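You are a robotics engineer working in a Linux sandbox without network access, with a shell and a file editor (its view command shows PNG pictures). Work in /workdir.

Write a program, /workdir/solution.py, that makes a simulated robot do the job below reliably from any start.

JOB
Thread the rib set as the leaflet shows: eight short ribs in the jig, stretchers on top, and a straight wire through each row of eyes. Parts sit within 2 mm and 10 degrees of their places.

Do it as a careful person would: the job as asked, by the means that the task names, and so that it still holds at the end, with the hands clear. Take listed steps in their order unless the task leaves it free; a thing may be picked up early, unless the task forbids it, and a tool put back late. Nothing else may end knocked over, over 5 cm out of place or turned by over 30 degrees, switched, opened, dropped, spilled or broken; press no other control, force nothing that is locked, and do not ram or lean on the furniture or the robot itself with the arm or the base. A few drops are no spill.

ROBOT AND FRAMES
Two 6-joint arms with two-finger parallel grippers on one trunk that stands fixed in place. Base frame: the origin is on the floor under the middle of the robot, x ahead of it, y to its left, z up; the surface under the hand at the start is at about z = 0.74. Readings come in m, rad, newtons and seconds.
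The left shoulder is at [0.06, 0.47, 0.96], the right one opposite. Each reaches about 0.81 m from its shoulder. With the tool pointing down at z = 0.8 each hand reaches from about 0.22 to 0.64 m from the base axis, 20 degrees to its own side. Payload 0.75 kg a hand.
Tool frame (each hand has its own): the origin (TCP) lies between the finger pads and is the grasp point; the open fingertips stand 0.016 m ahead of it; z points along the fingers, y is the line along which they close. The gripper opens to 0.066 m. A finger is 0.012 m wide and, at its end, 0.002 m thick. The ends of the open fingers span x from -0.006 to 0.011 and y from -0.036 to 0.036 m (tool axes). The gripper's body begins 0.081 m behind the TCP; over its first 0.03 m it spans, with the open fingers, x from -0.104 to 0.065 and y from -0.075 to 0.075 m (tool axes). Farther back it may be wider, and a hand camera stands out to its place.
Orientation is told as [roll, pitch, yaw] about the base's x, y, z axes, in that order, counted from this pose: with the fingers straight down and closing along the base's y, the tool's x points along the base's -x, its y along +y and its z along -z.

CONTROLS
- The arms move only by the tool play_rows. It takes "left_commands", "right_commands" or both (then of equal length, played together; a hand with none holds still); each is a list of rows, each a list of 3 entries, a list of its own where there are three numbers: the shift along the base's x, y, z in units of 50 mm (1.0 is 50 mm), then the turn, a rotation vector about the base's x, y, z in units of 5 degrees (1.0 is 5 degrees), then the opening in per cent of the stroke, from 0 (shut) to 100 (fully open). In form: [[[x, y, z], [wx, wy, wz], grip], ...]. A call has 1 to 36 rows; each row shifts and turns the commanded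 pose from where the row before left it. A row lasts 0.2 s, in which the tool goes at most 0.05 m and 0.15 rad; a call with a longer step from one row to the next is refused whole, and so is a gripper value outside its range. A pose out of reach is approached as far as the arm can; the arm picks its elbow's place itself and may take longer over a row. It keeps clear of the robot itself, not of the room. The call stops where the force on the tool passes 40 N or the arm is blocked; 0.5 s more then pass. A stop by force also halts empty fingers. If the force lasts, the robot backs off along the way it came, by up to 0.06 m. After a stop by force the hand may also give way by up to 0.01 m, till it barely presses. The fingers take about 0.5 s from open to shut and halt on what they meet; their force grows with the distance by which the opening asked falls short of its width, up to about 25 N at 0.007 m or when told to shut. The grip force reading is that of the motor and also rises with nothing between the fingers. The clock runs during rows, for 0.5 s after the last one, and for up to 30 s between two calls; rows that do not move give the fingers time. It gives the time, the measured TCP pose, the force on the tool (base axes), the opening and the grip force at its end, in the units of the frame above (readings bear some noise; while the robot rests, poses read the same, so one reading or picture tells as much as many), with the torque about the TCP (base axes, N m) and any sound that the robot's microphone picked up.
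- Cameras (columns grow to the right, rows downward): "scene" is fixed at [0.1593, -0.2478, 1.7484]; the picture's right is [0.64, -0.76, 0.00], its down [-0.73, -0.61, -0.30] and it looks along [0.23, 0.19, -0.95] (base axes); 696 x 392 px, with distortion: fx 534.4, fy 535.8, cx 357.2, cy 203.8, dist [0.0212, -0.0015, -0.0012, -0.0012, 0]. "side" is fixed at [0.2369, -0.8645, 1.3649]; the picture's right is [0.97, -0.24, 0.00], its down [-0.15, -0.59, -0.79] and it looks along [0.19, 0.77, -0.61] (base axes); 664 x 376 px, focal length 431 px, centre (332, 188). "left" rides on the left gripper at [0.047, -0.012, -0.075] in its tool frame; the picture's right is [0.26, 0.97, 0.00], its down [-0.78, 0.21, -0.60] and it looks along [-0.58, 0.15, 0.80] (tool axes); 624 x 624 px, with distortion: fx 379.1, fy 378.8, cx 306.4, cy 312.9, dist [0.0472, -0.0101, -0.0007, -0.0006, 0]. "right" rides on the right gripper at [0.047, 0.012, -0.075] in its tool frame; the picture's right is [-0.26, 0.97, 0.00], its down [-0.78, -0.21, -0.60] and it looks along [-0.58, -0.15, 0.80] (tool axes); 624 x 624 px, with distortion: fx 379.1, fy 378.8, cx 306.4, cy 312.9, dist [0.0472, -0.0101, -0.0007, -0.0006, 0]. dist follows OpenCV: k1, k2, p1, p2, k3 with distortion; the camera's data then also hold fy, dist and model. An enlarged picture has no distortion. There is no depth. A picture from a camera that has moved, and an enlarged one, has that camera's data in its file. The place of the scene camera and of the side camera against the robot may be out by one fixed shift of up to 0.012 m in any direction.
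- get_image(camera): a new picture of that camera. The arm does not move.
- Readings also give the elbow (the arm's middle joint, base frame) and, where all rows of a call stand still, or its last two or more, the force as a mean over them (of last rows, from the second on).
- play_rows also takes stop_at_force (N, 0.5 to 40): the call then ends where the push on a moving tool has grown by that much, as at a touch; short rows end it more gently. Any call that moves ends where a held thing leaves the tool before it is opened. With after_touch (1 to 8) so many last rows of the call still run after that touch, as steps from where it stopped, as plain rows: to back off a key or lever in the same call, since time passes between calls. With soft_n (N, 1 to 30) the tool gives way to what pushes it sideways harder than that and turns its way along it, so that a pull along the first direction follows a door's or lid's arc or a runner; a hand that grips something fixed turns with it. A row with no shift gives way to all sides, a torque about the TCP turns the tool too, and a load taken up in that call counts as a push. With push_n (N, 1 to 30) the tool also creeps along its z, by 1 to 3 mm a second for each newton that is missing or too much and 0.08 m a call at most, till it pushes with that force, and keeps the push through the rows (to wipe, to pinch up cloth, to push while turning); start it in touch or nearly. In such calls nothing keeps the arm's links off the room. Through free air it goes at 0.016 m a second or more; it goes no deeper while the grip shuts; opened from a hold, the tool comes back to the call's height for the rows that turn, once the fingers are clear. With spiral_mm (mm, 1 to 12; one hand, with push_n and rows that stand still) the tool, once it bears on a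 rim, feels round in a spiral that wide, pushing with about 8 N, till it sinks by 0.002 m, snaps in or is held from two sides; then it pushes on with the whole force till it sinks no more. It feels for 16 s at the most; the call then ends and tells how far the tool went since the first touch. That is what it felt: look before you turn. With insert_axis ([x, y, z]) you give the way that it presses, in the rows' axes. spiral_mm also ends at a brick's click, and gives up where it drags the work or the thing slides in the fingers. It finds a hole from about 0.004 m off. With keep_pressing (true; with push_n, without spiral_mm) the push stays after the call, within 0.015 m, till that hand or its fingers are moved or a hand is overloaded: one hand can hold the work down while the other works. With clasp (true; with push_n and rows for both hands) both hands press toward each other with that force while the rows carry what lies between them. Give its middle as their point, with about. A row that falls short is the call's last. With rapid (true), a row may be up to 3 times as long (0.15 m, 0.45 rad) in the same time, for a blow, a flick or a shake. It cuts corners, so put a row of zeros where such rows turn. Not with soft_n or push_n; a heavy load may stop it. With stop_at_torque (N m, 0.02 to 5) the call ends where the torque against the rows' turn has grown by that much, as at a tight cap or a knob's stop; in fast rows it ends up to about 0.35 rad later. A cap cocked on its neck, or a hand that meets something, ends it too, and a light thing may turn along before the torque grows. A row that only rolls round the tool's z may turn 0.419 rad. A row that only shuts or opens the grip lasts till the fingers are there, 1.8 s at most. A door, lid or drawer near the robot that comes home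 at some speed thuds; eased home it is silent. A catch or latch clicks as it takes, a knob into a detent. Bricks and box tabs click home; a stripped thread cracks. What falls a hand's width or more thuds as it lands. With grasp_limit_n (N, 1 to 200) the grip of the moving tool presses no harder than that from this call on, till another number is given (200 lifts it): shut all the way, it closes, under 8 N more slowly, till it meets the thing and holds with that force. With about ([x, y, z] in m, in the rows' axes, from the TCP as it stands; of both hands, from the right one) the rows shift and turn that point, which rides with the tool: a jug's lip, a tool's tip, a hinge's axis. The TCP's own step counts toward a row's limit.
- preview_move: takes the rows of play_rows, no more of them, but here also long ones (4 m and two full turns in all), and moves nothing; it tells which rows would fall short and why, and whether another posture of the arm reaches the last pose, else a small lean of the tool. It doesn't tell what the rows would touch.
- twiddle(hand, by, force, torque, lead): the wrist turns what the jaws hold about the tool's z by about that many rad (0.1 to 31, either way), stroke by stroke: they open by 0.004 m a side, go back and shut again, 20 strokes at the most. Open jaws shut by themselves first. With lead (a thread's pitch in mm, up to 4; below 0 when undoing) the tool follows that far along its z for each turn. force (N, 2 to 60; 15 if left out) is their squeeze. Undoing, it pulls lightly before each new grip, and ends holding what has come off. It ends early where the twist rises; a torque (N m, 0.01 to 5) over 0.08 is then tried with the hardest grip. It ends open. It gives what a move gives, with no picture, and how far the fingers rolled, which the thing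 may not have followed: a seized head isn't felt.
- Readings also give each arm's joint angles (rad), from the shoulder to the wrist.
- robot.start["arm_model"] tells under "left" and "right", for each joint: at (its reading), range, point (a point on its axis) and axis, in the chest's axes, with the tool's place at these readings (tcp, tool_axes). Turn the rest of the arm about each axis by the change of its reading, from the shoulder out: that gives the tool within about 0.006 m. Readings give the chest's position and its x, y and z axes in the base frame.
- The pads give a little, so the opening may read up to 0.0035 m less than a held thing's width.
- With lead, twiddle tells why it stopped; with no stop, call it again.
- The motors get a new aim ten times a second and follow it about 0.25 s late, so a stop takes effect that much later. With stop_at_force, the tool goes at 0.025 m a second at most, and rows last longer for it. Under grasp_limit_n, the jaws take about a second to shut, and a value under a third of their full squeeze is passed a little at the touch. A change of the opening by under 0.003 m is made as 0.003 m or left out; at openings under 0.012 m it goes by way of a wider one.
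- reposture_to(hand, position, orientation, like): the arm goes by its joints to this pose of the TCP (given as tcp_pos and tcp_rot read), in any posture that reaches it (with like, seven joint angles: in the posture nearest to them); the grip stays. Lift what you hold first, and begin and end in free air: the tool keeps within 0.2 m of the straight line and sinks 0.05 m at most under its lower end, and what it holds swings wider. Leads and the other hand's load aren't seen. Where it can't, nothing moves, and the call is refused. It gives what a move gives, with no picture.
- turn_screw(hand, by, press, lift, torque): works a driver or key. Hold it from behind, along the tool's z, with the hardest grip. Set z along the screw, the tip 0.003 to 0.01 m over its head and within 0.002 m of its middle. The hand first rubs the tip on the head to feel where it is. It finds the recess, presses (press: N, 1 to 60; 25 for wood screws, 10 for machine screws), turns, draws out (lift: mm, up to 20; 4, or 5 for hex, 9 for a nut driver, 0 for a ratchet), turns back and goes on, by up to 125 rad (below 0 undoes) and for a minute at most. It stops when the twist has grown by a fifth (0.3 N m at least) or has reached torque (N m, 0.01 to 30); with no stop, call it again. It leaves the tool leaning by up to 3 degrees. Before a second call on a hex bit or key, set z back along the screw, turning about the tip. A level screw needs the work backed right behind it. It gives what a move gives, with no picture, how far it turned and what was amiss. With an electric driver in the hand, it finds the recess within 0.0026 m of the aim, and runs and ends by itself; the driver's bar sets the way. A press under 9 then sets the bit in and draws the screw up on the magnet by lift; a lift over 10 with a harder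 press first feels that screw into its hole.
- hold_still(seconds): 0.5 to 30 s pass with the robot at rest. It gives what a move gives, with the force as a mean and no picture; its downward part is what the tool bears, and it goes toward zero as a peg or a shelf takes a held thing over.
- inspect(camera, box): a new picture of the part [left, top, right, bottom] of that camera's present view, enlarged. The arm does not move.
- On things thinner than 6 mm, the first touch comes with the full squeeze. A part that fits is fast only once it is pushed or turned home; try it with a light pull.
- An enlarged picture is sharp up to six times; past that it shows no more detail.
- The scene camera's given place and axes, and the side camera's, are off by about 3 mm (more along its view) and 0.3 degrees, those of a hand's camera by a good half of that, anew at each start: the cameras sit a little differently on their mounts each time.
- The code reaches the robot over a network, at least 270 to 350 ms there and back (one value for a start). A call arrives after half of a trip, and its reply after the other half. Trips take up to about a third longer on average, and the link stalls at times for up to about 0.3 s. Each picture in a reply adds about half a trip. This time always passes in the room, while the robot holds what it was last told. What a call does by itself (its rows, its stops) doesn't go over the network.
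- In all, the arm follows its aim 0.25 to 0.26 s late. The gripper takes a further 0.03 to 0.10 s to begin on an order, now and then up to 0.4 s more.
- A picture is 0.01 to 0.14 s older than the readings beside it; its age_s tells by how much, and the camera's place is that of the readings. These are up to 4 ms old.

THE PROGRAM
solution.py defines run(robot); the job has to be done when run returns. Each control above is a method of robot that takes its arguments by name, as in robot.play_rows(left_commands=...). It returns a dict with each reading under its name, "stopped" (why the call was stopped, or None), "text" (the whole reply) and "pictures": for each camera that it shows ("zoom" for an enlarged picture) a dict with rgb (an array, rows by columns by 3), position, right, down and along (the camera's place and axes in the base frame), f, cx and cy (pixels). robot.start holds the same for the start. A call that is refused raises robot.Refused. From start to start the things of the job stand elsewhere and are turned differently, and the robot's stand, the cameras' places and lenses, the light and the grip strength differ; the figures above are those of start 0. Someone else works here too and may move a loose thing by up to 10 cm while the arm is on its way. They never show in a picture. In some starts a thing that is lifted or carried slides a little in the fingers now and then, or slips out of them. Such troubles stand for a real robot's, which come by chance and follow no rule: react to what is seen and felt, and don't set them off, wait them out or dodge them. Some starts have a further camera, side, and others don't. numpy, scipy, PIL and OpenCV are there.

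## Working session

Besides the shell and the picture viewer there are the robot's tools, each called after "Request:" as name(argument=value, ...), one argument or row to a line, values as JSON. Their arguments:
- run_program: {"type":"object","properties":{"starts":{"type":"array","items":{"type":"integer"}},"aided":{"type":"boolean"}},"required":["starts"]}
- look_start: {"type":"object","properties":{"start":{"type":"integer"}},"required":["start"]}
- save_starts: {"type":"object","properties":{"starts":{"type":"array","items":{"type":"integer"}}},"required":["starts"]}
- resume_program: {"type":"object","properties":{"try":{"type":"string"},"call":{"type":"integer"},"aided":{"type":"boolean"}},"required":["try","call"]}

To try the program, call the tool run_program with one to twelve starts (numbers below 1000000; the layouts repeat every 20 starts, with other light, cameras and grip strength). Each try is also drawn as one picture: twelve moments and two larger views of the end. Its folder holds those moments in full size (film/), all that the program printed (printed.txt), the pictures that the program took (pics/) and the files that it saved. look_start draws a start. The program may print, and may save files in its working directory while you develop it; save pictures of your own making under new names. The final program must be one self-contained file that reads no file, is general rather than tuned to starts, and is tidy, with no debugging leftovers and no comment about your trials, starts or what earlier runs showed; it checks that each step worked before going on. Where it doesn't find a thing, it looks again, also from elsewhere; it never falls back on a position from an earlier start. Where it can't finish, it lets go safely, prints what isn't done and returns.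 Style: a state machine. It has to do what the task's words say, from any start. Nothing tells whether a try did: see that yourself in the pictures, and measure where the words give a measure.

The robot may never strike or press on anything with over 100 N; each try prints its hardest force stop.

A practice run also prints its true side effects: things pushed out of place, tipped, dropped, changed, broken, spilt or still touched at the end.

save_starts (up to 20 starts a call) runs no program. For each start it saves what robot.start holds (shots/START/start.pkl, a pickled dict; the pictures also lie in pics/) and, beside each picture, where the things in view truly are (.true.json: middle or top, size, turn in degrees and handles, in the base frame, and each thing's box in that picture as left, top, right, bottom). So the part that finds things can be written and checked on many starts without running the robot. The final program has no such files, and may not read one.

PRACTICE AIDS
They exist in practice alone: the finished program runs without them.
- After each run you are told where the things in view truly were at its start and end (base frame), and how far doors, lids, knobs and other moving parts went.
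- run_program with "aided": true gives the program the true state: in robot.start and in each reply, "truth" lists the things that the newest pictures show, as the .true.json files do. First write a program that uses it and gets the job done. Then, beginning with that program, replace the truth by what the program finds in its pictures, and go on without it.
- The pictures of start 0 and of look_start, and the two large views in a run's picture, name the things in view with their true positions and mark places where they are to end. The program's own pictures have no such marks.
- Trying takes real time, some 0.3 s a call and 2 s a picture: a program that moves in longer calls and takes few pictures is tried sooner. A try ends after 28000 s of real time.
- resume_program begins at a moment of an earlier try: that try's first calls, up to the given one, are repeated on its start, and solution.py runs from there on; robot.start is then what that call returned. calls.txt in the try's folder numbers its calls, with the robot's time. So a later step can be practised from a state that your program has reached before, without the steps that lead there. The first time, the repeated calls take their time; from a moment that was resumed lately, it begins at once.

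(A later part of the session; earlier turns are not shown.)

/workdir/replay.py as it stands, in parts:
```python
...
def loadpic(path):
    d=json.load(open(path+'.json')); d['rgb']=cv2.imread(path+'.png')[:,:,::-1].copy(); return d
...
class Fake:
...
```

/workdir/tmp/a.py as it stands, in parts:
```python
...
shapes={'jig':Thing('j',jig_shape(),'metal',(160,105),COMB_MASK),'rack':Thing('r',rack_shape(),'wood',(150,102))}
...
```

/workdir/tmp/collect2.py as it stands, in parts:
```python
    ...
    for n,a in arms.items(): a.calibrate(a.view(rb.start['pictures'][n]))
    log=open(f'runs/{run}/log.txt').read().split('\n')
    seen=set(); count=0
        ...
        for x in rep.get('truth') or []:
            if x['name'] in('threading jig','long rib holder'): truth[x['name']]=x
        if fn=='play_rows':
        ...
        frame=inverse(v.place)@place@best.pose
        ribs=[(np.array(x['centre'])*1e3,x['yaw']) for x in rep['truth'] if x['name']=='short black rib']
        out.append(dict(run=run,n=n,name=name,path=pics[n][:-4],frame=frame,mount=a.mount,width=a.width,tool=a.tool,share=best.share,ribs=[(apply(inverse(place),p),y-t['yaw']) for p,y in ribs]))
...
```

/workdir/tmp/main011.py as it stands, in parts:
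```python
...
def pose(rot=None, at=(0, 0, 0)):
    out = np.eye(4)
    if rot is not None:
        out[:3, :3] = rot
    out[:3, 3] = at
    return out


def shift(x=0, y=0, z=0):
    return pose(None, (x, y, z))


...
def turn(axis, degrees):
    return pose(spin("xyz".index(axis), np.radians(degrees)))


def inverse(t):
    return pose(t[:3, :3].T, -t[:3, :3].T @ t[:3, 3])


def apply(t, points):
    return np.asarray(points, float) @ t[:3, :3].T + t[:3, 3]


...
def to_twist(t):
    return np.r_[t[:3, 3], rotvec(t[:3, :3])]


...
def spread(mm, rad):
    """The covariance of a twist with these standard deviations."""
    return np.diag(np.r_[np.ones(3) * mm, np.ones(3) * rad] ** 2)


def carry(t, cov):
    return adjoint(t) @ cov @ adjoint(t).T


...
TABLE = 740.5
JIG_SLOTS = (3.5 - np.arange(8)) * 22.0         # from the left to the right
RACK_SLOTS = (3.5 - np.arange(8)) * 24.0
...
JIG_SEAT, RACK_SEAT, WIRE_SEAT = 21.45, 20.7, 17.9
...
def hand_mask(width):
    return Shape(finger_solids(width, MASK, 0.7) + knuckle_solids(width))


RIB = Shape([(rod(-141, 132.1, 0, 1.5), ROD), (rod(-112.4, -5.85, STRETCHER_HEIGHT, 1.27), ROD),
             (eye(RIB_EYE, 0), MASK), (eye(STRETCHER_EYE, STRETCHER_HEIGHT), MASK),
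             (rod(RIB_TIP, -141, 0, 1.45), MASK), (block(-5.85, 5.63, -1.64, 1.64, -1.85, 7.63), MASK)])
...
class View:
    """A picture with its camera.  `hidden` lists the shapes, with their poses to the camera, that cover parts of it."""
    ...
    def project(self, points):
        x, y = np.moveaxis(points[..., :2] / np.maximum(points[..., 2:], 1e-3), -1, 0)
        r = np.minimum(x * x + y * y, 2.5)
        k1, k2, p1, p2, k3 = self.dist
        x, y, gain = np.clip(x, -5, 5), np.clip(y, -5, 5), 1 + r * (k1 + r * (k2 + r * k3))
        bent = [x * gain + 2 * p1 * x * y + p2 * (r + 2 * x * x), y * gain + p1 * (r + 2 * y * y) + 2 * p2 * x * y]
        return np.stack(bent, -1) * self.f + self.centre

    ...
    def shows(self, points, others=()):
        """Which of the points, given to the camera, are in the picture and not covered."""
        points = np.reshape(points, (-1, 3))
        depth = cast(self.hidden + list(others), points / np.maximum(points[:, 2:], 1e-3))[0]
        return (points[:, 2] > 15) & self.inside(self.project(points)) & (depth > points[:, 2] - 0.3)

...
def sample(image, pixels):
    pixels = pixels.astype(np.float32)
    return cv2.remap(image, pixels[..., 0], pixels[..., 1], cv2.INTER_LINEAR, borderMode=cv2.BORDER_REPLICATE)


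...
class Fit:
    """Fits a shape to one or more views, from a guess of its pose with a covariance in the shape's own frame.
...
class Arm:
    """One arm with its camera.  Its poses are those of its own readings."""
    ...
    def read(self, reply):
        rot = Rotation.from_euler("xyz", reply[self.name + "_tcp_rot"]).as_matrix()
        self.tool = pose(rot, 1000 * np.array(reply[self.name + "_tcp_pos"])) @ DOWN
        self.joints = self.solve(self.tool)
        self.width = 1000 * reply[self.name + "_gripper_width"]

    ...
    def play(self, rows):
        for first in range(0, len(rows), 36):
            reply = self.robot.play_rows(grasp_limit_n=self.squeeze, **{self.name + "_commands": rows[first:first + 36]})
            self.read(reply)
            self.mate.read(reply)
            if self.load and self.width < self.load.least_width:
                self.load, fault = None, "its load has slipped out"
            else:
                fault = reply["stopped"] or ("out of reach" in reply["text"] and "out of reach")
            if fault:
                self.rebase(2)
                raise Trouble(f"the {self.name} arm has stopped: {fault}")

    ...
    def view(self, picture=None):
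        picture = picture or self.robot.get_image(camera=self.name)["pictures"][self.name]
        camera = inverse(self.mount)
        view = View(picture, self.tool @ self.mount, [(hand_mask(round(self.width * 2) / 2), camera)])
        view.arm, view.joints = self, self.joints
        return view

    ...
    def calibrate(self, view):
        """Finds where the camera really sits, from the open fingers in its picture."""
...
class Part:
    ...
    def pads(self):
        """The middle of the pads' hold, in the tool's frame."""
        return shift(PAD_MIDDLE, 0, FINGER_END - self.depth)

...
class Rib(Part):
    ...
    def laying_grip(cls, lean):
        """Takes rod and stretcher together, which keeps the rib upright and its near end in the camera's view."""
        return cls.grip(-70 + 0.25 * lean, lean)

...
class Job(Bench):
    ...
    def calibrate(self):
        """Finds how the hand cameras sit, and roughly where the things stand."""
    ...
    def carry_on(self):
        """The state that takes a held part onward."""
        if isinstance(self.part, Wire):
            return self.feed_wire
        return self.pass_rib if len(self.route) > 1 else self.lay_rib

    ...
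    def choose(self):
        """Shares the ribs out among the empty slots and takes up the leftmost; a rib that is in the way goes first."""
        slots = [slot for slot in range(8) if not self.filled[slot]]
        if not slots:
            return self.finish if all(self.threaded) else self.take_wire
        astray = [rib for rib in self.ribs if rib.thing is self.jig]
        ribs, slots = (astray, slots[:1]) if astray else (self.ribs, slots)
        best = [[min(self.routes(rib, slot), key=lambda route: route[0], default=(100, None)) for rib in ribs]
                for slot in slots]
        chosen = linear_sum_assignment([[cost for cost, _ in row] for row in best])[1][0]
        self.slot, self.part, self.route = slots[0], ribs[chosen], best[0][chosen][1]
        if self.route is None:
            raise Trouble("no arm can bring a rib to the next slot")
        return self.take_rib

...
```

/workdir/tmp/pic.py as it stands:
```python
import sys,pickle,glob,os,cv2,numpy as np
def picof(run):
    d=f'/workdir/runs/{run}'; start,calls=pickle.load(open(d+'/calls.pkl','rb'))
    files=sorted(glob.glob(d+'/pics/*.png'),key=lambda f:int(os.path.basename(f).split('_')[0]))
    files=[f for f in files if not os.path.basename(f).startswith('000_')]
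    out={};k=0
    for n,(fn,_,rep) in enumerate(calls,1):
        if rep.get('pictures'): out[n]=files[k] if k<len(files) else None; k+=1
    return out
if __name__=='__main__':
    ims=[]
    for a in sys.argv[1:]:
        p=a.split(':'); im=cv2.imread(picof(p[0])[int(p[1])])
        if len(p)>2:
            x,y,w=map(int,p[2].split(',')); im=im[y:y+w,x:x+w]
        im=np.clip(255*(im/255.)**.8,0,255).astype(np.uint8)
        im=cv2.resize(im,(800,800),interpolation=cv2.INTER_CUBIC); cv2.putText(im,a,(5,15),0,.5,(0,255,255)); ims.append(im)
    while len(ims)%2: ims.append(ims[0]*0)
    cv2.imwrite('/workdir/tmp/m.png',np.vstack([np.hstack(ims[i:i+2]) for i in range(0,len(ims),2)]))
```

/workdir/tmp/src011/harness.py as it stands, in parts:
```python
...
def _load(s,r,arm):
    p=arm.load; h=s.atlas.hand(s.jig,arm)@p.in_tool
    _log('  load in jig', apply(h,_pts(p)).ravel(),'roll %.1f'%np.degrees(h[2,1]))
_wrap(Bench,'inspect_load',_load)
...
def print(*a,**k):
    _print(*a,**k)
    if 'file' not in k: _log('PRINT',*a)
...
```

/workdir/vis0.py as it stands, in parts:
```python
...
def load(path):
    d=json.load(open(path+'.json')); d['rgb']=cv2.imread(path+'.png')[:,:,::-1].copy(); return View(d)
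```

```bash
cd /workdir; cat > tmp/b.py <<'E'
from dv import *
import re
rows=[]
for s in range(12,24):
    run=f'runs/011_start{s}'; start,calls=pickle.load(open(run+'/calls.pkl','rb'))
    state='';route=None;last=None;k=0
    for l in open(run+'/log.txt'):
        if 'STATE' in l:
            state=l.split()[3]; route=eval(l[l.index('['):l.rindex(']')+1]); k=0
            if state=='take_rib': fits=[]
        if ' fitting' in l and state in('take_rib','pass_rib','lay_rib'): fits.append(float(l.split()[-1]))
        if 'load in jig' in l and state=='lay_rib':
            n=int(l.split()[0]); v=np.array(l[l.index('[')+1:l.index(']')].split(),float).reshape(2,3)
            tr=calls[n-1][2]['truth']; jig=[x for x in tr if x['name']=='threading jig']
            if not jig: continue
            J=shift(*(np.array(jig[0]['centre'][:2])*1e3),TABLE)@turn('z',jig[0]['yaw']+90)
            mid=v[0]+(v[1]-v[0])*(115-3.3)/250+(0,0,2.7)
            P=np.array([apply(inverse(J),np.array(x['centre'])*1e3) for x in tr if x['name']=='short black rib'])
            p=P[np.linalg.norm(P-mid,axis=1).argmin()]
            rows.append((s,n,k,len(route),route[-1][2],*(mid-p),list(fits))); k+=1
a=np.array([r[:8] for r in rows],float)
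for lo,hi in((-30,5),(10,15),(20,20),(25,25),(30,35)):
  for k in(0,1):
    m=(a[:,4]>=lo)&(a[:,4]<=hi)&(np.minimum(a[:,2],1)==k)
    if m.sum(): print(lo,hi,'k',k,m.sum(),'mean',a[m,5:].mean(0),'sd',a[m,5:].std(0),'max',np.abs(a[m,5:]).max(0))
for r in rows:
    if abs(r[5])>1.8 or abs(r[6])>1.3: print(r[:5],np.round(r[5:8],1),r[8])
print(calls[5][2]['truth'][0])
E
python3 - < tmp/b.py
```

```text
-30 5 k 0 50 mean [ 0.5  -0.11 -0.45] sd [2.41 0.48 1.35] max [16.7   1.53  5.44]
-30 5 k 1 51 mean [ 0.84 -0.06 -0.96] sd [2.26 0.37 0.71] max [16.3   1.05  2.31]
10 15 k 0 6 mean [ 2.11 -0.07 -0.49] sd [5.14 0.44 0.73] max [13.57  0.94  1.52]
10 15 k 1 6 mean [ 2.59 -0.08 -1.11] sd [4.66 0.46 0.92] max [12.98  0.83  2.01]
20 20 k 0 4 mean [ 1.91 -0.17  1.1 ] sd [1.09 0.42 1.77] max [3.13 0.56 2.93]
20 20 k 1 4 mean [ 1.1   0.02 -0.62] sd [1.02 0.2  0.79] max [2.72 0.28 1.48]
25 25 k 0 6 mean [ 1.08 -0.39 -0.76] sd [1.03 1.26 2.49] max [3.19 2.94 5.23]
25 25 k 1 6 mean [ 1.82 -0.68 -1.84] sd [1.46 0.71 1.97] max [4.76 2.04 5.35]
30 35 k 0 6 mean [ 1.68 -0.14 -0.92] sd [1.25 0.71 0.33] max [3.52 1.51 1.38]
30 35 k 1 8 mean [ 2.55  0.42 -0.7 ] sd [1.12 0.25 0.74] max [4.96 0.9  1.98]
(13, 151, 0, 1, 35) [ 3.5  0.2 -1.4] [1.9, 0.7, 0.9]
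(13, 157, 1, 1, 35) [5.  0.3 0.3] [1.9, 0.7, 0.9, 1.1]
(13, 164, 2, 1, 35) [ 2.7  0.1 -1. ] [1.9, 0.7, 0.9, 1.1, -2.0]
(14, 35, 0, 1, 20) [ 3.1 -0.6  2.7] [1.1, -1.7, 3.4]
(14, 54, 0, 1, 30) [ 1.9  0.8 -0.6] [1.7, -0.7, 0.8]
(14, 61, 1, 1, 30) [ 2.9  0.2 -1. ] [1.7, -0.7, 0.8, 0.9]
(14, 90, 0, 1, 25) [ 0.6 -2.9  2.4] [-0.1, 1.3]
(14, 94, 1, 1, 25) [4.8 0.  0.1] [-0.1, 1.3, 3.4]
(14, 122, 0, 1, 25) [ 3.2 -0.1  0.1] [0.8, 0.8, 0.9]
(14, 127, 1, 1, 25) [ 2.  -1.  -0.4] [0.8, 0.8, 0.9, -1.1]
(14, 141, 0, 1, 20) [2.8 0.5 2.9] [1.8, -0.1, 0.1]
(14, 144, 1, 1, 20) [2.7 0.1 0.5] [1.8, -0.1, 0.1, -0.4]
(14, 188, 0, 1, 35) [-0.2 -1.5 -0.5] [0.5, -0.7]
(14, 191, 1, 1, 35) [2.3 0.4 0.2] [0.5, -0.7, 1.7]
(15, 172, 1, 1, 25) [ 1.4 -2.  -5.4] [1.2, 1.6, -1.0, -0.8]
(15, 285, 0, 1, 5) [16.7 -0.6 -5.4] [16.5]
(15, 289, 1, 1, 5) [16.3 -0.4 -0.2] [16.5]
(16, 95, 1, 1, 5) [ 1.9  0.2 -0.2] [0.9, 0.4, -0.2, 0.0]
(16, 109, 0, 1, 15) [13.6 -0.1 -0.2] [-0.1, 13.5]
(16, 112, 1, 1, 15) [13.  -0.1  0.4] [-0.1, 13.5]
(16, 152, 0, 1, 35) [ 2.6  0.  -0.8] [1.5, -0.1, 1.2]
(16, 159, 1, 1, 35) [ 2.9  0.7 -1. ] [1.5, -0.1, 1.2]
(16, 163, 2, 1, 35) [ 2.3  0.2 -2. ] [1.5, -0.1, 1.2, 0.0]
(19, 17, 0, 1, -20) [ 0.7 -1.5 -0.4] [-0.2, -0.2, -1.3]
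(22, 60, 0, 1, -15) [ 1.9 -0.8  0.7] [3.8, 4.6]
{'name': 'threading jig', 'centre': [0.41, 0.035, 0.756], 'size': [0.21, 0.32, 0.032], 'yaw': -90.0, 'tilt': 0, 'foot_top_z': [0.74, 0.772]}
```

```bash
cd /workdir; cat > tmp/b.py <<'E'
from dv import *
for b,ss in(('010',range(12)),('011',range(12,24))):
  for s in ss:
    run=f'runs/{b}_start{s}'; start,calls=pickle.load(open(run+'/calls.pkl','rb'))
    st={}
    for l in open(run+'/log.txt'):
        if 'STATE' in l: st[int(l.split()[0])+1]=l.split()[3]
    out='';state=''
    for n,(fn,k,rep) in enumerate(calls,1):
        if n in st:
            state=st[n]
            if state in('take_rib','take_wire'): out+=' |'+('W' if 'wire' in state else '')
            if state=='pass_rib': out+='p'
            if state in('lay_rib','feed_wire'): out+='l'
        if fn!='get_image' and state in('take_rib','take_wire','pass_rib','lay_rib','feed_wire'):
            T=[x for x in rep.get('truth') or [] if (x['name']=='short black rib' and x['centre'][2]>0.7665 and 'rib' in state) or (x['name']=='straight wire' and 'wire' in state and x['centre'][2]>0.7605 and min(abs(x['centre'][1]-rep['right_tcp_pos'][1]),9)<0.04)]
            if T:
                x=max(T,key=lambda x:x['centre'][2]); h=(x['foot_top_z'][1]-x['foot_top_z'][0])*1e3
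                v=round(h-(12 if 'rib' in state else 1))
                out+=' %d'%v
    print(s,out)
E
python3 - < tmp/b.py | cut -c1-520
```

```text
0  | 0l 0 1 1 | 2l 1 1 | 1p 86 2 3 2 3 3 3 2 3l 3 1 1 0 1 0 0 | 0p 3 2 2 2 3 3 3 4 4l 4 1 0 7
1  | 0l 2 3 1 3 6 7 7 | 7 7 7 7 7 7 0l 0 1 1 7 7 7 | 7 7 7 7 7 7 2l 1 0 2 0 7 7 7 | 7 7 7 7 7 1l 1 1 1 7 7 7 | 7 7 7 7 7 7 1l 0 2 7 7 7 | 7 7 7 7 7 1l 1 1 2 7 7 | 7 7 7 7 7 7 7 1l 12 0 2 2 7 7 7 | 7 7 7 7 7 7 1
2  | 1l 1 1 2 3 0 |
3  | 2l 1 0 |
4  | 1l 3 2 1 1 | 1l 1 1 | 1l 3 2 3 | 1l 0 2 1 1 2 1 | 0l 21 10 9 | 0p 1 1 1 1 1 1 1 1 1 1 1l 1 1 0 1 1 | 1p 0 2 1 1 1
5  | 1l 1 0 | 2l 0 1 1 | 1l 0 1 0 4 | 0l 1 1 1 | 1l 2 0 | 1l 2 1 | 0l 1 0 | 1l 6 0 1 2 1 |W 0l 1 4 6 5 5 4 5 6 6 1 1 |W 1l 1 4 8 6 5 5 5 6 5 1 1
6  | 0l 1 3 1 | 1l 0 2 | 1p 1 1 1 1 1 1 1 1l 1 1 2 4 | 1p 110 23 23 24 24 24 24 24 24 25 25 25l 26 20 20 18 19 9 9 9 | 9 9 9 9 9 9 9 9 1p 0 0 1 0 0 0 1 0 0l 0 2 4 4 9 9 9 | 9 9 9 9 9 9 1p 93 0 0 1 2 1 1 2 2 2l 1 10 9 9 9 9 | 9 9 9 9 9 0l 9 4 9 9 9 | 9 9 9 9 9 9 9 9 9 1p 94 1 0 1 0 0 0
7 
8  | 1l 0 0 1 0 | 1l 1 1 1 | 1l 2 5 2 0 | 1l 1 2 2 2 1 4 | 0l 3 2 0 | 0l 3 1 3 | 0l 0 2 1 | 1l 1 1 1 0 |W 2l 1 4 4 5 6 7 4 6 6 7 1 1 |W 2l 0 4 5 5 4 9 4 6 6 7 6 8 1 1
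9  | 0l 1
10  | 1l 1 1 1 1 2 | 0l 0 1 2 | 0l 1 1 1 | 0l 1 0 0 1 | 1l 0 1 |
11  | 1l 1 0 0 | 0l 0 1 1 | 2l 3 2 2 | 1l 0 2 2 3 1 | 0l 0 2 3 | 2p 88 1 2 1 2 2 2 2 2 2l 2 2 1 | 1p 4 1 0 1 0 1 2 2 2l 3 2 3 2 2 | 1p 0 0 1 1 1
12 
13  | 1l 1 0 0 | 1l 0 1 1 | 0l 0 1 2 2 | 10l 8 7 9 9 | 1l 1 4 2 2 2 2 | 1l 3 1 1 | 1l 2 4 3 | 0l 1 3 3 3 4 8 10 10 10 9 10 5 5 5 | 5 5 5 5 5 5 5 5 5l 1 2 3 3 1 |W 1l 1 4 6 6 5 7 8 7 9 18 18
14  | 1l 1 2 1 3 | 1l 16 15 14 14 6 | 0l 1 6 6 5 5 5 | 1p 88 3 4 3 4 4 3 3 3l 4 10 8 9 | 2p 0 0 1 0 0 0 0 0l 0 16 11 10 12 4 | 0l 21 17 4 | 1p 94 1 0 1 2 1 2 3 3l 3 0 1 1 | 1l 2 0 |W 1l 0 4 4 4 4 5 6 5 5 1 1 |W 2l 2 4 4 5 5 5 3 3 4 4 1 1
15  | 0l 0 1 2 | 1l 1 3 2 1 1 | 1l 1 0 1 | 1l 2 3 1 | 1l 2 5 6 6 5 6 | 1l 0 1 2 2 3 2 | 2l 1 2 3 1 | 1p 0 1 1 1 0 0 1 1l 1 1 2 1 0 4 8 8 | 8 8 | 8 8 | 8 8 8 8 8 8 8 8 0l 0 1 8 8 8 | 8 8 | 8 8 | 8 8 | 8 8 | 8 8 | 8 8 8 8 8 8 8 8 8 8l 23 23 21 | 18l 3 4 6 |W 1l 1 1 2 3 7 5 4 6 6 7 6 1 1 |W 1l 2 1 4 3 4 9 9 9 8 9 10 9 1 1
16  | 0l 2 2 1 | 1l 0 1 0 1 0 | 0l 0 0 | 2l 1 0 0 0 2 | 1l 1 1 | 0l 0 1 7 | 20l 1 0 | 1l 2 3 4 5 4 4 6 5 5 4 | 0p 2 0 0 0 0 0 0 0 0l 0 0 2 3 2 |W 1l 1 2 2 3 3 5 5 4 5 4 2 4 1 1 |W 2l 1 4 5 6 5 4 6 4 4 5 1 1
17 
18  | 2l 0 0 | 0l 0 0 | 0l 1 1 1 1 | 0l 15 14 14 13 | 1l 0 2 1 | 0l 1 1 | 0l 1 2 | 1l 10 8 6 8 |W 0l 1 3 3 8 7 6 5 4 5 5 1 1 |W 1l 0 1 4 9 8 4 5 5 5 6 1 1
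19  | 3l 0 1 2 2 3 2 | 2l 0 1 1 1 | 2l 1 1 1 5 | 1l 1 1 1 1 1 1 | 2l 2 2 1 | 0l 1 1 1 0 0 0 | 2l 2 2 2 1 | 1l 0 0 1 1 |W 2l 2 4 4 3 4 4 3 12l 41 18 15 12 8 7 5 4 3 0 2 46 46
20 
21  | 1l 1 0 1 | 2l 14 14 13 | 1l 2 0 0 | 0l 1 1 0 0 | 0l 1 2 2 1 1 | 1l 2 1 6 | 0l 3 3 3 4 | 2p 0 0 1 1 2 2 1 2 2l 2 1 1 5 |W 0l 0 3 6 4 3 5 5 3 5 1 1 |W 1l 2 2 3 7 6 4 6 6 5 6 1 1
22  | 0l 0 1 0 1 1 4 0 1 | 0l 0 4 0 2 | 2l 2 3 2 3
23  | 1l 2 2 1 2 1 2 | 0l 1 2 4 2 | 1l 1 1 4 1 | 1l 2 1 2 1 1 2 1 5 3 5 | 0l 0 1 | 0l 0 1 1 0 0 0 | 0l 0 0 0 1 2 2 3 | 0l 2 1 1 1 1 0 |W 1l 1 1 4 4 7 9 7 6 6 8 7 1 1 |W 1l 1 3 4 5 8 6 5 3 5 7 7 1 1
```

```bash
cd /workdir; cat > tmp/b.py <<'E'
from dv import *
import sys; sys.path.insert(0,'/workdir/tmp')
from pic import picof
from replay import Fake
out=[]
for s in range(13,24):
    run=f'011_start{s}'; rb=Fake(run); pics=picof(run)
    arms={n:Arm(rb,n) for n in('left','right')}
    for n,a in arms.items(): a.calibrate(a.view(rb.start['pictures'][n]))
    first=False
    for l in open(f'runs/{run}/log.txt'):
        if 'STATE' in l:
            state=l.split()[3]; route=eval(l[l.index('['):l.rindex(']')+1]); first=state=='lay_rib'
        if 'load in jig' in l and first:
            first=False
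            n=int(l.split()[0]); v=np.array(l[l.index('[')+1:l.index(']')].split(),float).reshape(2,3)
            rep=[c[2] for c in rb.calls[:n] if c[0]=='play_rows'][-1]
            a=arms['left' if route[-1][0]=='l' else 'right']; a.read(rep)
            T=[x for x in rb.calls[n-1][2]['truth'] if x['name']=='short black rib']; x=max(T,key=lambda x:x['centre'][2])
            tilt=((x['foot_top_z'][1]-x['foot_top_z'][0])*1e3-12)/0.283
            zerr=v[0,2]+(v[1,2]-v[0,2])*(111.7/250)+2.7+TABLE-x['centre'][2]*1e3
            out.append(dict(s=s,n=n,arm=a.name,lean=route[-1][2],path=pics[n][:-4],mount=a.mount,width=a.width,tool=a.tool,tilt=tilt,zerr=zerr))
pickle.dump(out,open('tmp/hover.pkl','wb'))
E
python3 - < tmp/b.py; cat > tmp/c.py <<'E'
from dv import *
D=pickle.load(open('tmp/hover.pkl','rb')); R=[]
for d in D:
    cam=inverse(d['mount']); v=View(loadpic(d['path']),d['tool']@d['mount'],[(hand_mask(round(d['width']*2)/2),cam)])
    r=Rib(None,None); r.in_tool=inverse(Rib.laying_grip(d['lean'])); P=inverse(r.in_tool)@r.pads()
    row=[]
    for sd in (spread((1,.6,.3),(.003,.002,.02)),spread((1,.15,2),(.002,.04,.001))):
        doubt=carry(P,sd); doubt[3,3]+=.03**2
        f=Fit(RIB,[(v,cam)],r.in_tool,doubt)
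        x=to_twist(inverse(r.in_tool@P)@f.pose@P)
        row+=[f.share,x[1],x[2],*(x[3:]*1e3)]
    R.append(row); print(d['s'],d['n'],d['arm'][0],d['lean'],'tilt %.0f zerr %.1f'%(d['tilt'],d['zerr']),np.round(row[:6],1),np.round(row[6:],1))
E
python3 - < tmp/c.py
```

```text
13 15 l 5 tilt 4 zerr -1.7 [  0.9   0.4   0.  -18.7  -0.    4.3] [  0.9   0.2  -1.8 -32.9  18.9   3.1]
13 33 l -10 tilt 4 zerr -1.5 [ 0.9  0.2  0.  -9.3  0.  -1.1] [  0.9   0.1  -0.7 -13.1   6.3  -2.3]
13 50 l 0 tilt 0 zerr -1.3 [  1.    0.4   0.  -17.4  -0.   -0.2] [  0.9   0.2  -1.6 -26.1   0.9   0.1]
13 73 l 0 tilt 28 zerr 1.8 [  0.9   0.3   0.  -21.1  -0.    4.3] [  0.9   0.2  -1.2 -32.5  26.3   0.3]
13 93 l 0 tilt 4 zerr -1.4 [  0.8   0.4   0.  -17.6  -0.   -0.7] [  0.8   0.2  -1.3 -24.4  -0.6   0.1]
13 117 l 10 tilt 11 zerr -0.2 [  0.9   0.5   0.  -30.   -0.    5.4] [  0.9   0.2  -1.6 -41.4   6.3   7.4]
13 134 l 20 tilt 7 zerr -1.2 [  0.9   0.5   0.  -32.7  -0.1   5.6] [  0.8   0.2  -1.6 -35.6 -27.9  12.8]
13 151 l 35 tilt 4 zerr -1.4 [  0.8   0.9   0.  -34.5  -0.2  18. ] [  0.7   0.3  -2.1 -48.  -19.7  33.8]
13 186 r 5 tilt 4 zerr 0.6 [ 1.   0.2  0.  45.6 -0.  -5.3] [ 1.   0.   1.2 40.4  8.2 -3.6]
14 17 l 5 tilt 4 zerr 1.1 [  0.9   0.4   0.  -24.2  -0.1  -0.1] [  0.8   0.2  -1.  -27.3 -10.1   2.5]
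14 35 l 20 tilt 53 zerr 2.7 [  0.8   0.6   0.  -23.8  -0.1  11.6] [  0.8   0.2  -1.7 -43.9  13.2  16.3]
14 54 l 30 tilt 7 zerr -0.6 [  0.8   1.    0.  -32.4  -0.2  11. ] [  0.8   0.3  -2.6 -47.1 -24.1  27.3]
14 90 r 25 tilt 32 zerr 2.4 [  0.8  -0.1   0.   45.5  -0.  -36.7] [  0.7  -0.1  -0.4  68.4  55.4 -32.6]
14 122 r 25 tilt 57 zerr 0.1 [  0.8  -0.7  -0.   -9.1   0.  -12.5] [  0.7  -0.1  -3.   55.2  71.8 -26.7]
14 141 r 20 tilt 74 zerr 2.9 [  0.9  -0.1   0.   30.7  -0.  -28. ] [  0.8  -0.   -0.7  66.3  78.  -25. ]
14 170 r 25 tilt 0 zerr 0.9 [  0.9   0.2   0.1  64.6  -0.2 -30.9] [  0.9  -0.    1.5  52.4  -3.  -24.7]
14 188 r 35 tilt 7 zerr -0.5 [  0.8  -0.3  -0.    9.4   0.1 -10. ] [  0.8  -0.1  -0.8  22.2   7.2 -15.9]
15 16 l -15 tilt 4 zerr -0.5 [  0.8   0.1   0.  -11.9  -0.   -3.3] [  0.8   0.1  -0.5 -13.6   0.4  -3.6]
15 35 l -10 tilt 11 zerr 1.3 [  0.9   0.2   0.  -13.3   0.   -2.5] [  0.9   0.1  -0.7 -16.    1.1  -2.8]
15 54 l 5 tilt 4 zerr -1.2 [  0.9   0.4   0.  -24.8   0.    2.7] [  0.9   0.1  -1.7 -37.6  10.6   3.4]
15 72 l 5 tilt 7 zerr -1.9 [  0.9   0.5  -0.  -20.3   0.    2.7] [  0.9   0.2  -2.  -36.   12.    3.2]
15 91 l 15 tilt 7 zerr 0.8 [  0.8   0.6  -0.    4.9   0.1 -19. ] [  0.7   0.   -2.4  10.1 -67.1  -3.1]
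15 113 l 20 tilt 0 zerr -0.1 [  0.9   0.5   0.  -40.2  -0.    7.7] [  0.8   0.2  -1.2 -40.6 -27.5  14.5]
15 134 l 35 tilt 4 zerr -1.3 [  0.7   1.2   0.  -36.7  -0.2  25.3] [  0.7   0.3  -2.9 -77.3   3.4  54.7]
15 167 r 25 tilt 4 zerr -5.2 [  0.7  -1.4  -0.  -20.1  -0.1   0.5] [  0.6  -0.2  -5.2  52.   42.5 -24.9]
15 214 l 5 tilt 0 zerr -0.6 [  0.8   0.2   0.  -31.2  -0.    5.5] [  0.8   0.1  -1.  -41.5  17.6   3.8]
15 285 r 5 tilt 81 zerr -5.4 [ 0.8 -0.1  0.  40.8 -0.   5.3] [  0.8  -0.1   0.2  27.3 -50.1  -2.1]
15 309 r 5 tilt 11 zerr 1.6 [ 0.8  0.1  0.  43.6 -0.  -7.8] [ 0.8 -0.   0.4 46.4 26.6 -4.3]
16 17 l -5 tilt 7 zerr -1.7 [  0.9   0.2  -0.  -17.6   0.   -1.8] [  0.9   0.1  -0.9 -21.9   0.2  -1.9]
16 36 l 0 tilt 0 zerr -0.4 [  0.9   0.3   0.  -27.    0.   -2. ] [  0.9   0.1  -0.9 -30.3  -7.7  -0.1]
16 56 l 0 tilt 0 zerr -1.6 [  0.9   0.3   0.  -17.7   0.   -1.5] [  0.9   0.1  -1.1 -23.5  -3.5  -0. ]
16 73 l -5 tilt 4 zerr -0.3 [  0.9   0.2  -0.  -14.9   0.   -2.2] [  0.8   0.1  -1.1 -19.8  -3.   -1.8]
16 92 l 5 tilt 4 zerr -0.3 [  0.9   0.2   0.  -40.8  -0.    3.2] [  0.9   0.1  -0.6 -44.5   2.4   3.9]
16 109 l 15 tilt 0 zerr -0.2 [  0.8   0.3   0.  -54.8  -0.   12.9] [  0.8   0.2  -0.6 -57.3  -7.3  15.4]
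16 134 r 5 tilt 4 zerr 0.1 [ 0.9 -0.2  0.  10.7 -0.  -1.5] [ 0.9 -0.1 -0.9 17.3  5.4 -1.6]
16 152 l 35 tilt 4 zerr -0.8 [  0.8   1.    0.  -35.1  -0.1  13.3] [  0.7   0.3  -2.4 -45.2 -30.2  31.5]
16 191 r 25 tilt 0 zerr -2.6 [ 0.8 -0.9 -0.  -1.8 -0.1 -6. ] [  0.8  -0.2  -3.6  47.8  29.3 -22.8]
18 17 l 0 tilt 0 zerr -1.3 [  0.9   0.3   0.  -17.   -0.    0.7] [  0.9   0.1  -1.4 -24.6   4.8   0.1]
18 35 l -5 tilt 0 zerr -0.8 [  0.9   0.4  -0.  -12.7   0.   -1.6] [  0.9   0.2  -1.7 -20.4  -2.   -1.7]
18 53 l -5 tilt 4 zerr -0.8 [ 0.9  0.3  0.  -9.7 -0.   2. ] [  0.9   0.1  -1.2 -19.4  20.3  -1.5]
18 73 l -10 tilt 53 zerr 3.8 [  0.9   0.2  -0.  -14.7   0.    4.1] [  0.9   0.1  -1.  -25.8  41.9  -4.2]
18 94 l -10 tilt 7 zerr -0.6 [ 0.8  0.3 -0.  -1.   0.   1.7] [ 0.8  0.1 -1.6 -9.9 15.6 -1.7]
18 111 l -5 tilt 0 zerr -0.1 [ 0.9  0.4 -0.  -8.9  0.  -0.2] [  0.9   0.1  -1.6 -18.4   9.1  -1.6]
18 128 l 5 tilt 4 zerr -1.0 [  0.8   0.3   0.  -18.6  -0.   -0.3] [  0.8   0.1  -1.3 -24.5  -7.1   2.2]
18 145 l 5 tilt 35 zerr 0.5 [  0.9   0.3   0.  -25.   -0.    9.4] [  0.9   0.1  -1.6 -46.   46.1   4.5]
19 17 l -20 tilt 4 zerr -0.4 [ 0.8  0.2 -0.   1.6  0.   3.3] [ 0.8  0.1 -1.1 -3.9 17.5 -1.3]
19 37 l -15 tilt 4 zerr 0.6 [ 0.9  0.2 -0.  -4.3  0.   0.4] [ 0.9  0.1 -0.8 -9.  11.7 -2.3]
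19 55 l 0 tilt 4 zerr -0.8 [  0.7   0.3   0.  -13.6  -0.    2.4] [  0.7   0.1  -1.5 -24.9  20.7   0.2]
19 75 l 0 tilt 4 zerr -0.0 [  0.8   0.3   0.  -13.8  -0.    3.4] [  0.8   0.1  -1.2 -24.7  26.7   0.2]
19 97 l 0 tilt 7 zerr 0.3 [  0.8   0.3   0.  -17.6  -0.   -0.7] [  0.8   0.1  -1.1 -23.6   1.6   0.1]
19 116 l 5 tilt 4 zerr -1.5 [  0.9   0.3   0.  -24.7  -0.    6.9] [  0.9   0.1  -1.6 -40.9  33.9   3.9]
19 137 l 10 tilt 7 zerr -1.5 [  0.9   0.4   0.  -27.2  -0.    7.3] [  0.9   0.2  -1.5 -40.8  19.4   7.4]
19 156 l 15 tilt 0 zerr -1.0 [  0.9   0.3   0.  -47.3  -0.   15.1] [  0.9   0.2  -0.7 -56.   16.8  15.3]
21 15 l -5 tilt 4 zerr 0.2 [  0.9   0.4   0.  -16.2   0.   -0.7] [  0.9   0.1  -1.6 -26.2   8.5  -2.2]
21 36 l -5 tilt 49 zerr 2.1 [  0.9   0.4  -0.  -17.    0.    5.6] [  0.9   0.2  -2.  -35.7  43.9  -2.7]
21 52 l -5 tilt 7 zerr -0.7 [ 0.9  0.5 -0.  -9.3  0.  -0. ] [  0.9   0.2  -2.1 -21.8   7.4  -1.8]
21 70 l 0 tilt 4 zerr -1.3 [  0.9   0.3   0.  -23.3   0.    3.2] [  0.9   0.1  -1.1 -34.5  23.5   0.2]
21 90 l 0 tilt 4 zerr -1.7 [  0.8   0.3   0.  -27.    0.    1.4] [  0.8   0.1  -1.2 -37.4  16.7   0.1]
21 112 l 10 tilt 7 zerr -0.7 [  0.9   0.5   0.  -40.3  -0.    8.7] [  0.9   0.2  -1.9 -56.5  14.   10.1]
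21 130 l 35 tilt 11 zerr -0.8 [  0.8   1.4   0.  -36.7  -0.2  25.9] [  0.7   0.4  -3.4 -84.3   3.3  59.7]
21 164 r 25 tilt 4 zerr -0.1 [  0.8  -0.8   0.   16.7  -0.1 -11.5] [  0.7  -0.2  -2.7  51.1  18.  -24.3]
22 18 l -20 tilt 4 zerr -1.7 [ 0.8  0.1 -0.  -0.9  0.   2.4] [ 0.8  0.1 -0.8 -5.4 18.5 -1.8]
22 40 l -20 tilt 14 zerr -0.9 [ 0.8  0.2 -0.  11.   0.1  7.8] [ 0.8  0.1 -1.3  3.3 25.9  1.3]
22 60 l -15 tilt 14 zerr 0.7 [  0.7   0.    0.  -72.1  -0.  -17.8] [  0.7   0.1   0.5 -69.9  11.4 -18.3]
23 17 l 0 tilt 4 zerr -0.9 [  0.9   0.1   0.  -28.5   0.    0.4] [  0.9   0.1  -0.4 -31.9   5.    0. ]
23 40 l -10 tilt 4 zerr 0.1 [  0.8   0.1   0.  -15.1   0.   -4.4] [  0.8   0.   -0.1 -14.3  -7.4  -2.6]
23 61 l -15 tilt 4 zerr -0.8 [ 0.8  0.1  0.  -6.9 -0.  -3. ] [ 0.8  0.  -0.4 -7.3 -6.1 -2. ]
23 82 l -5 tilt 7 zerr -0.0 [  0.9   0.3   0.  -11.9   0.   -3.6] [  0.9   0.1  -1.1 -15.2 -10.8  -1.4]
23 109 l -5 tilt 0 zerr 0.5 [ 0.7  0.3 -0.  -7.9  0.  -2.7] [  0.7   0.1  -1.4 -15.1  -3.6  -1.4]
23 127 l -5 tilt 4 zerr -2.0 [  0.9   0.    0.  -22.3   0.   -1.6] [  0.9   0.    0.1 -21.7   5.1  -1.9]
23 150 l 5 tilt 0 zerr -0.7 [  0.9   0.3   0.  -21.5  -0.    0.3] [  0.9   0.1  -1.1 -26.1  -5.5   2.3]
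23 173 l 5 tilt 4 zerr 0.3 [  0.9   0.1   0.  -36.   -0.    6.7] [  0.9   0.1  -0.4 -43.6  21.1   4. ]
```

```bash
cd /workdir; cat > tmp/b.py <<'E'
exec(open('tmp/a.py').read().split('def contrast')[0])
def joint_gap(view,place,others):
    past=np.arange(-40,40,0.25)
    points=apply(place,np.outer(past,(1,0,0)))
    tone=sample(view.tone,view.project(points)[None])[0]; shown=view.shows(points,others)
    if shown.sum()<100: return None,0
    odd=np.minimum(np.linalg.norm(tone-np.median(tone[shown],0),axis=1)/0.4,1)
    k=np.r_[[-1/32]*16,[1/46]*46,[-1/32]*16]
    score=np.convolve(np.where(shown,odd,np.nan),k,'valid')
    score=np.nan_to_num(score)
    i=score.argmax()
    return past[i]+(len(k)-1)/8,score[i]
res=[]
for d in D:
    v=View(loadpic(d['path']),d['tool']@d['mount'],[(hand_mask(round(d['width']*2)/2),inverse(d['mount']))])
    th=shapes[d['name']]; slots,seat=(JIG_SLOTS,JIG_SEAT) if d['name']=='jig' else (RACK_SLOTS,RACK_SEAT)
    for k,y in enumerate(slots):
        tr=[(p,a) for p,a in d['ribs'] if abs(p[1]-y)<2 and abs(p[0])<20 and p[2]<seat+4.5]
        if not tr: continue
        p,a=tr[0]; true=p[0]+(3.3 if abs(a)<20 else -3.3)
        o,sc=joint_gap(v,d['frame']@shift(0,y,seat),[(th.bare,d['frame'])])
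        res.append((d['name']=='jig',k,np.nan if o is None else o-true,sc,true,int(d['run'][-2:]),d['n']))
a=np.array(res,float)
for j in(0,1):
    b=a[a[:,0]==j]; print(len(b),'score pct',np.percentile(b[:,3],[0,2,5,10,50,100]))
    for lo,hi in((0,.3),(.3,.5),(.5,.7),(.7,1.1)):
        m=(b[:,3]>=lo)&(b[:,3]<hi)
        if m.sum(): print('  ',lo,hi,m.sum(),np.nanmean(b[m,2]),np.nanstd(b[m,2]),np.nanmax(np.abs(b[m,2])))
print(a[(a[:,3]>.5)&(np.abs(a[:,2])>1.5)])
E
python3 - < tmp/b.py 2>&1 | grep -v Warn; ls runs/00[2-4]*/pics | grep -i zoom | head -3; grep -l zoom runs/*/calls.txt | head
```

```text
148 score pct [0.   0.01 0.05 0.19 0.56 0.78]
   0 0.3 39 -0.14289660251155104 13.522269308588328 30.675
   0.3 0.5 19 0.27440284498764733 3.9457560289009708 12.175
   0.5 0.7 62 0.4883217051556208 0.6043073379780843 1.939415693986871
   0.7 1.1 28 0.7283873409190432 0.4823924719464149 1.3250000000000002
434 score pct [0.   0.04 0.18 0.29 0.69 0.84]
   0 0.3 45 -1.0527777777777774 19.22502869685925 30.825
   0.3 0.5 27 0.43981481481481494 0.6237305351842748 1.5749999999999993
   0.5 0.7 164 0.27164634146341476 0.42390932854571456 1.0750000000000002
   0.7 1.1 198 0.2656565656565658 0.39080475534507825 1.0750000000000002
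[[ 0.    7.    1.94  0.62 -0.56 13.    3.  ]]
001_zoom.json
001_zoom.png
002_zoom.json
```

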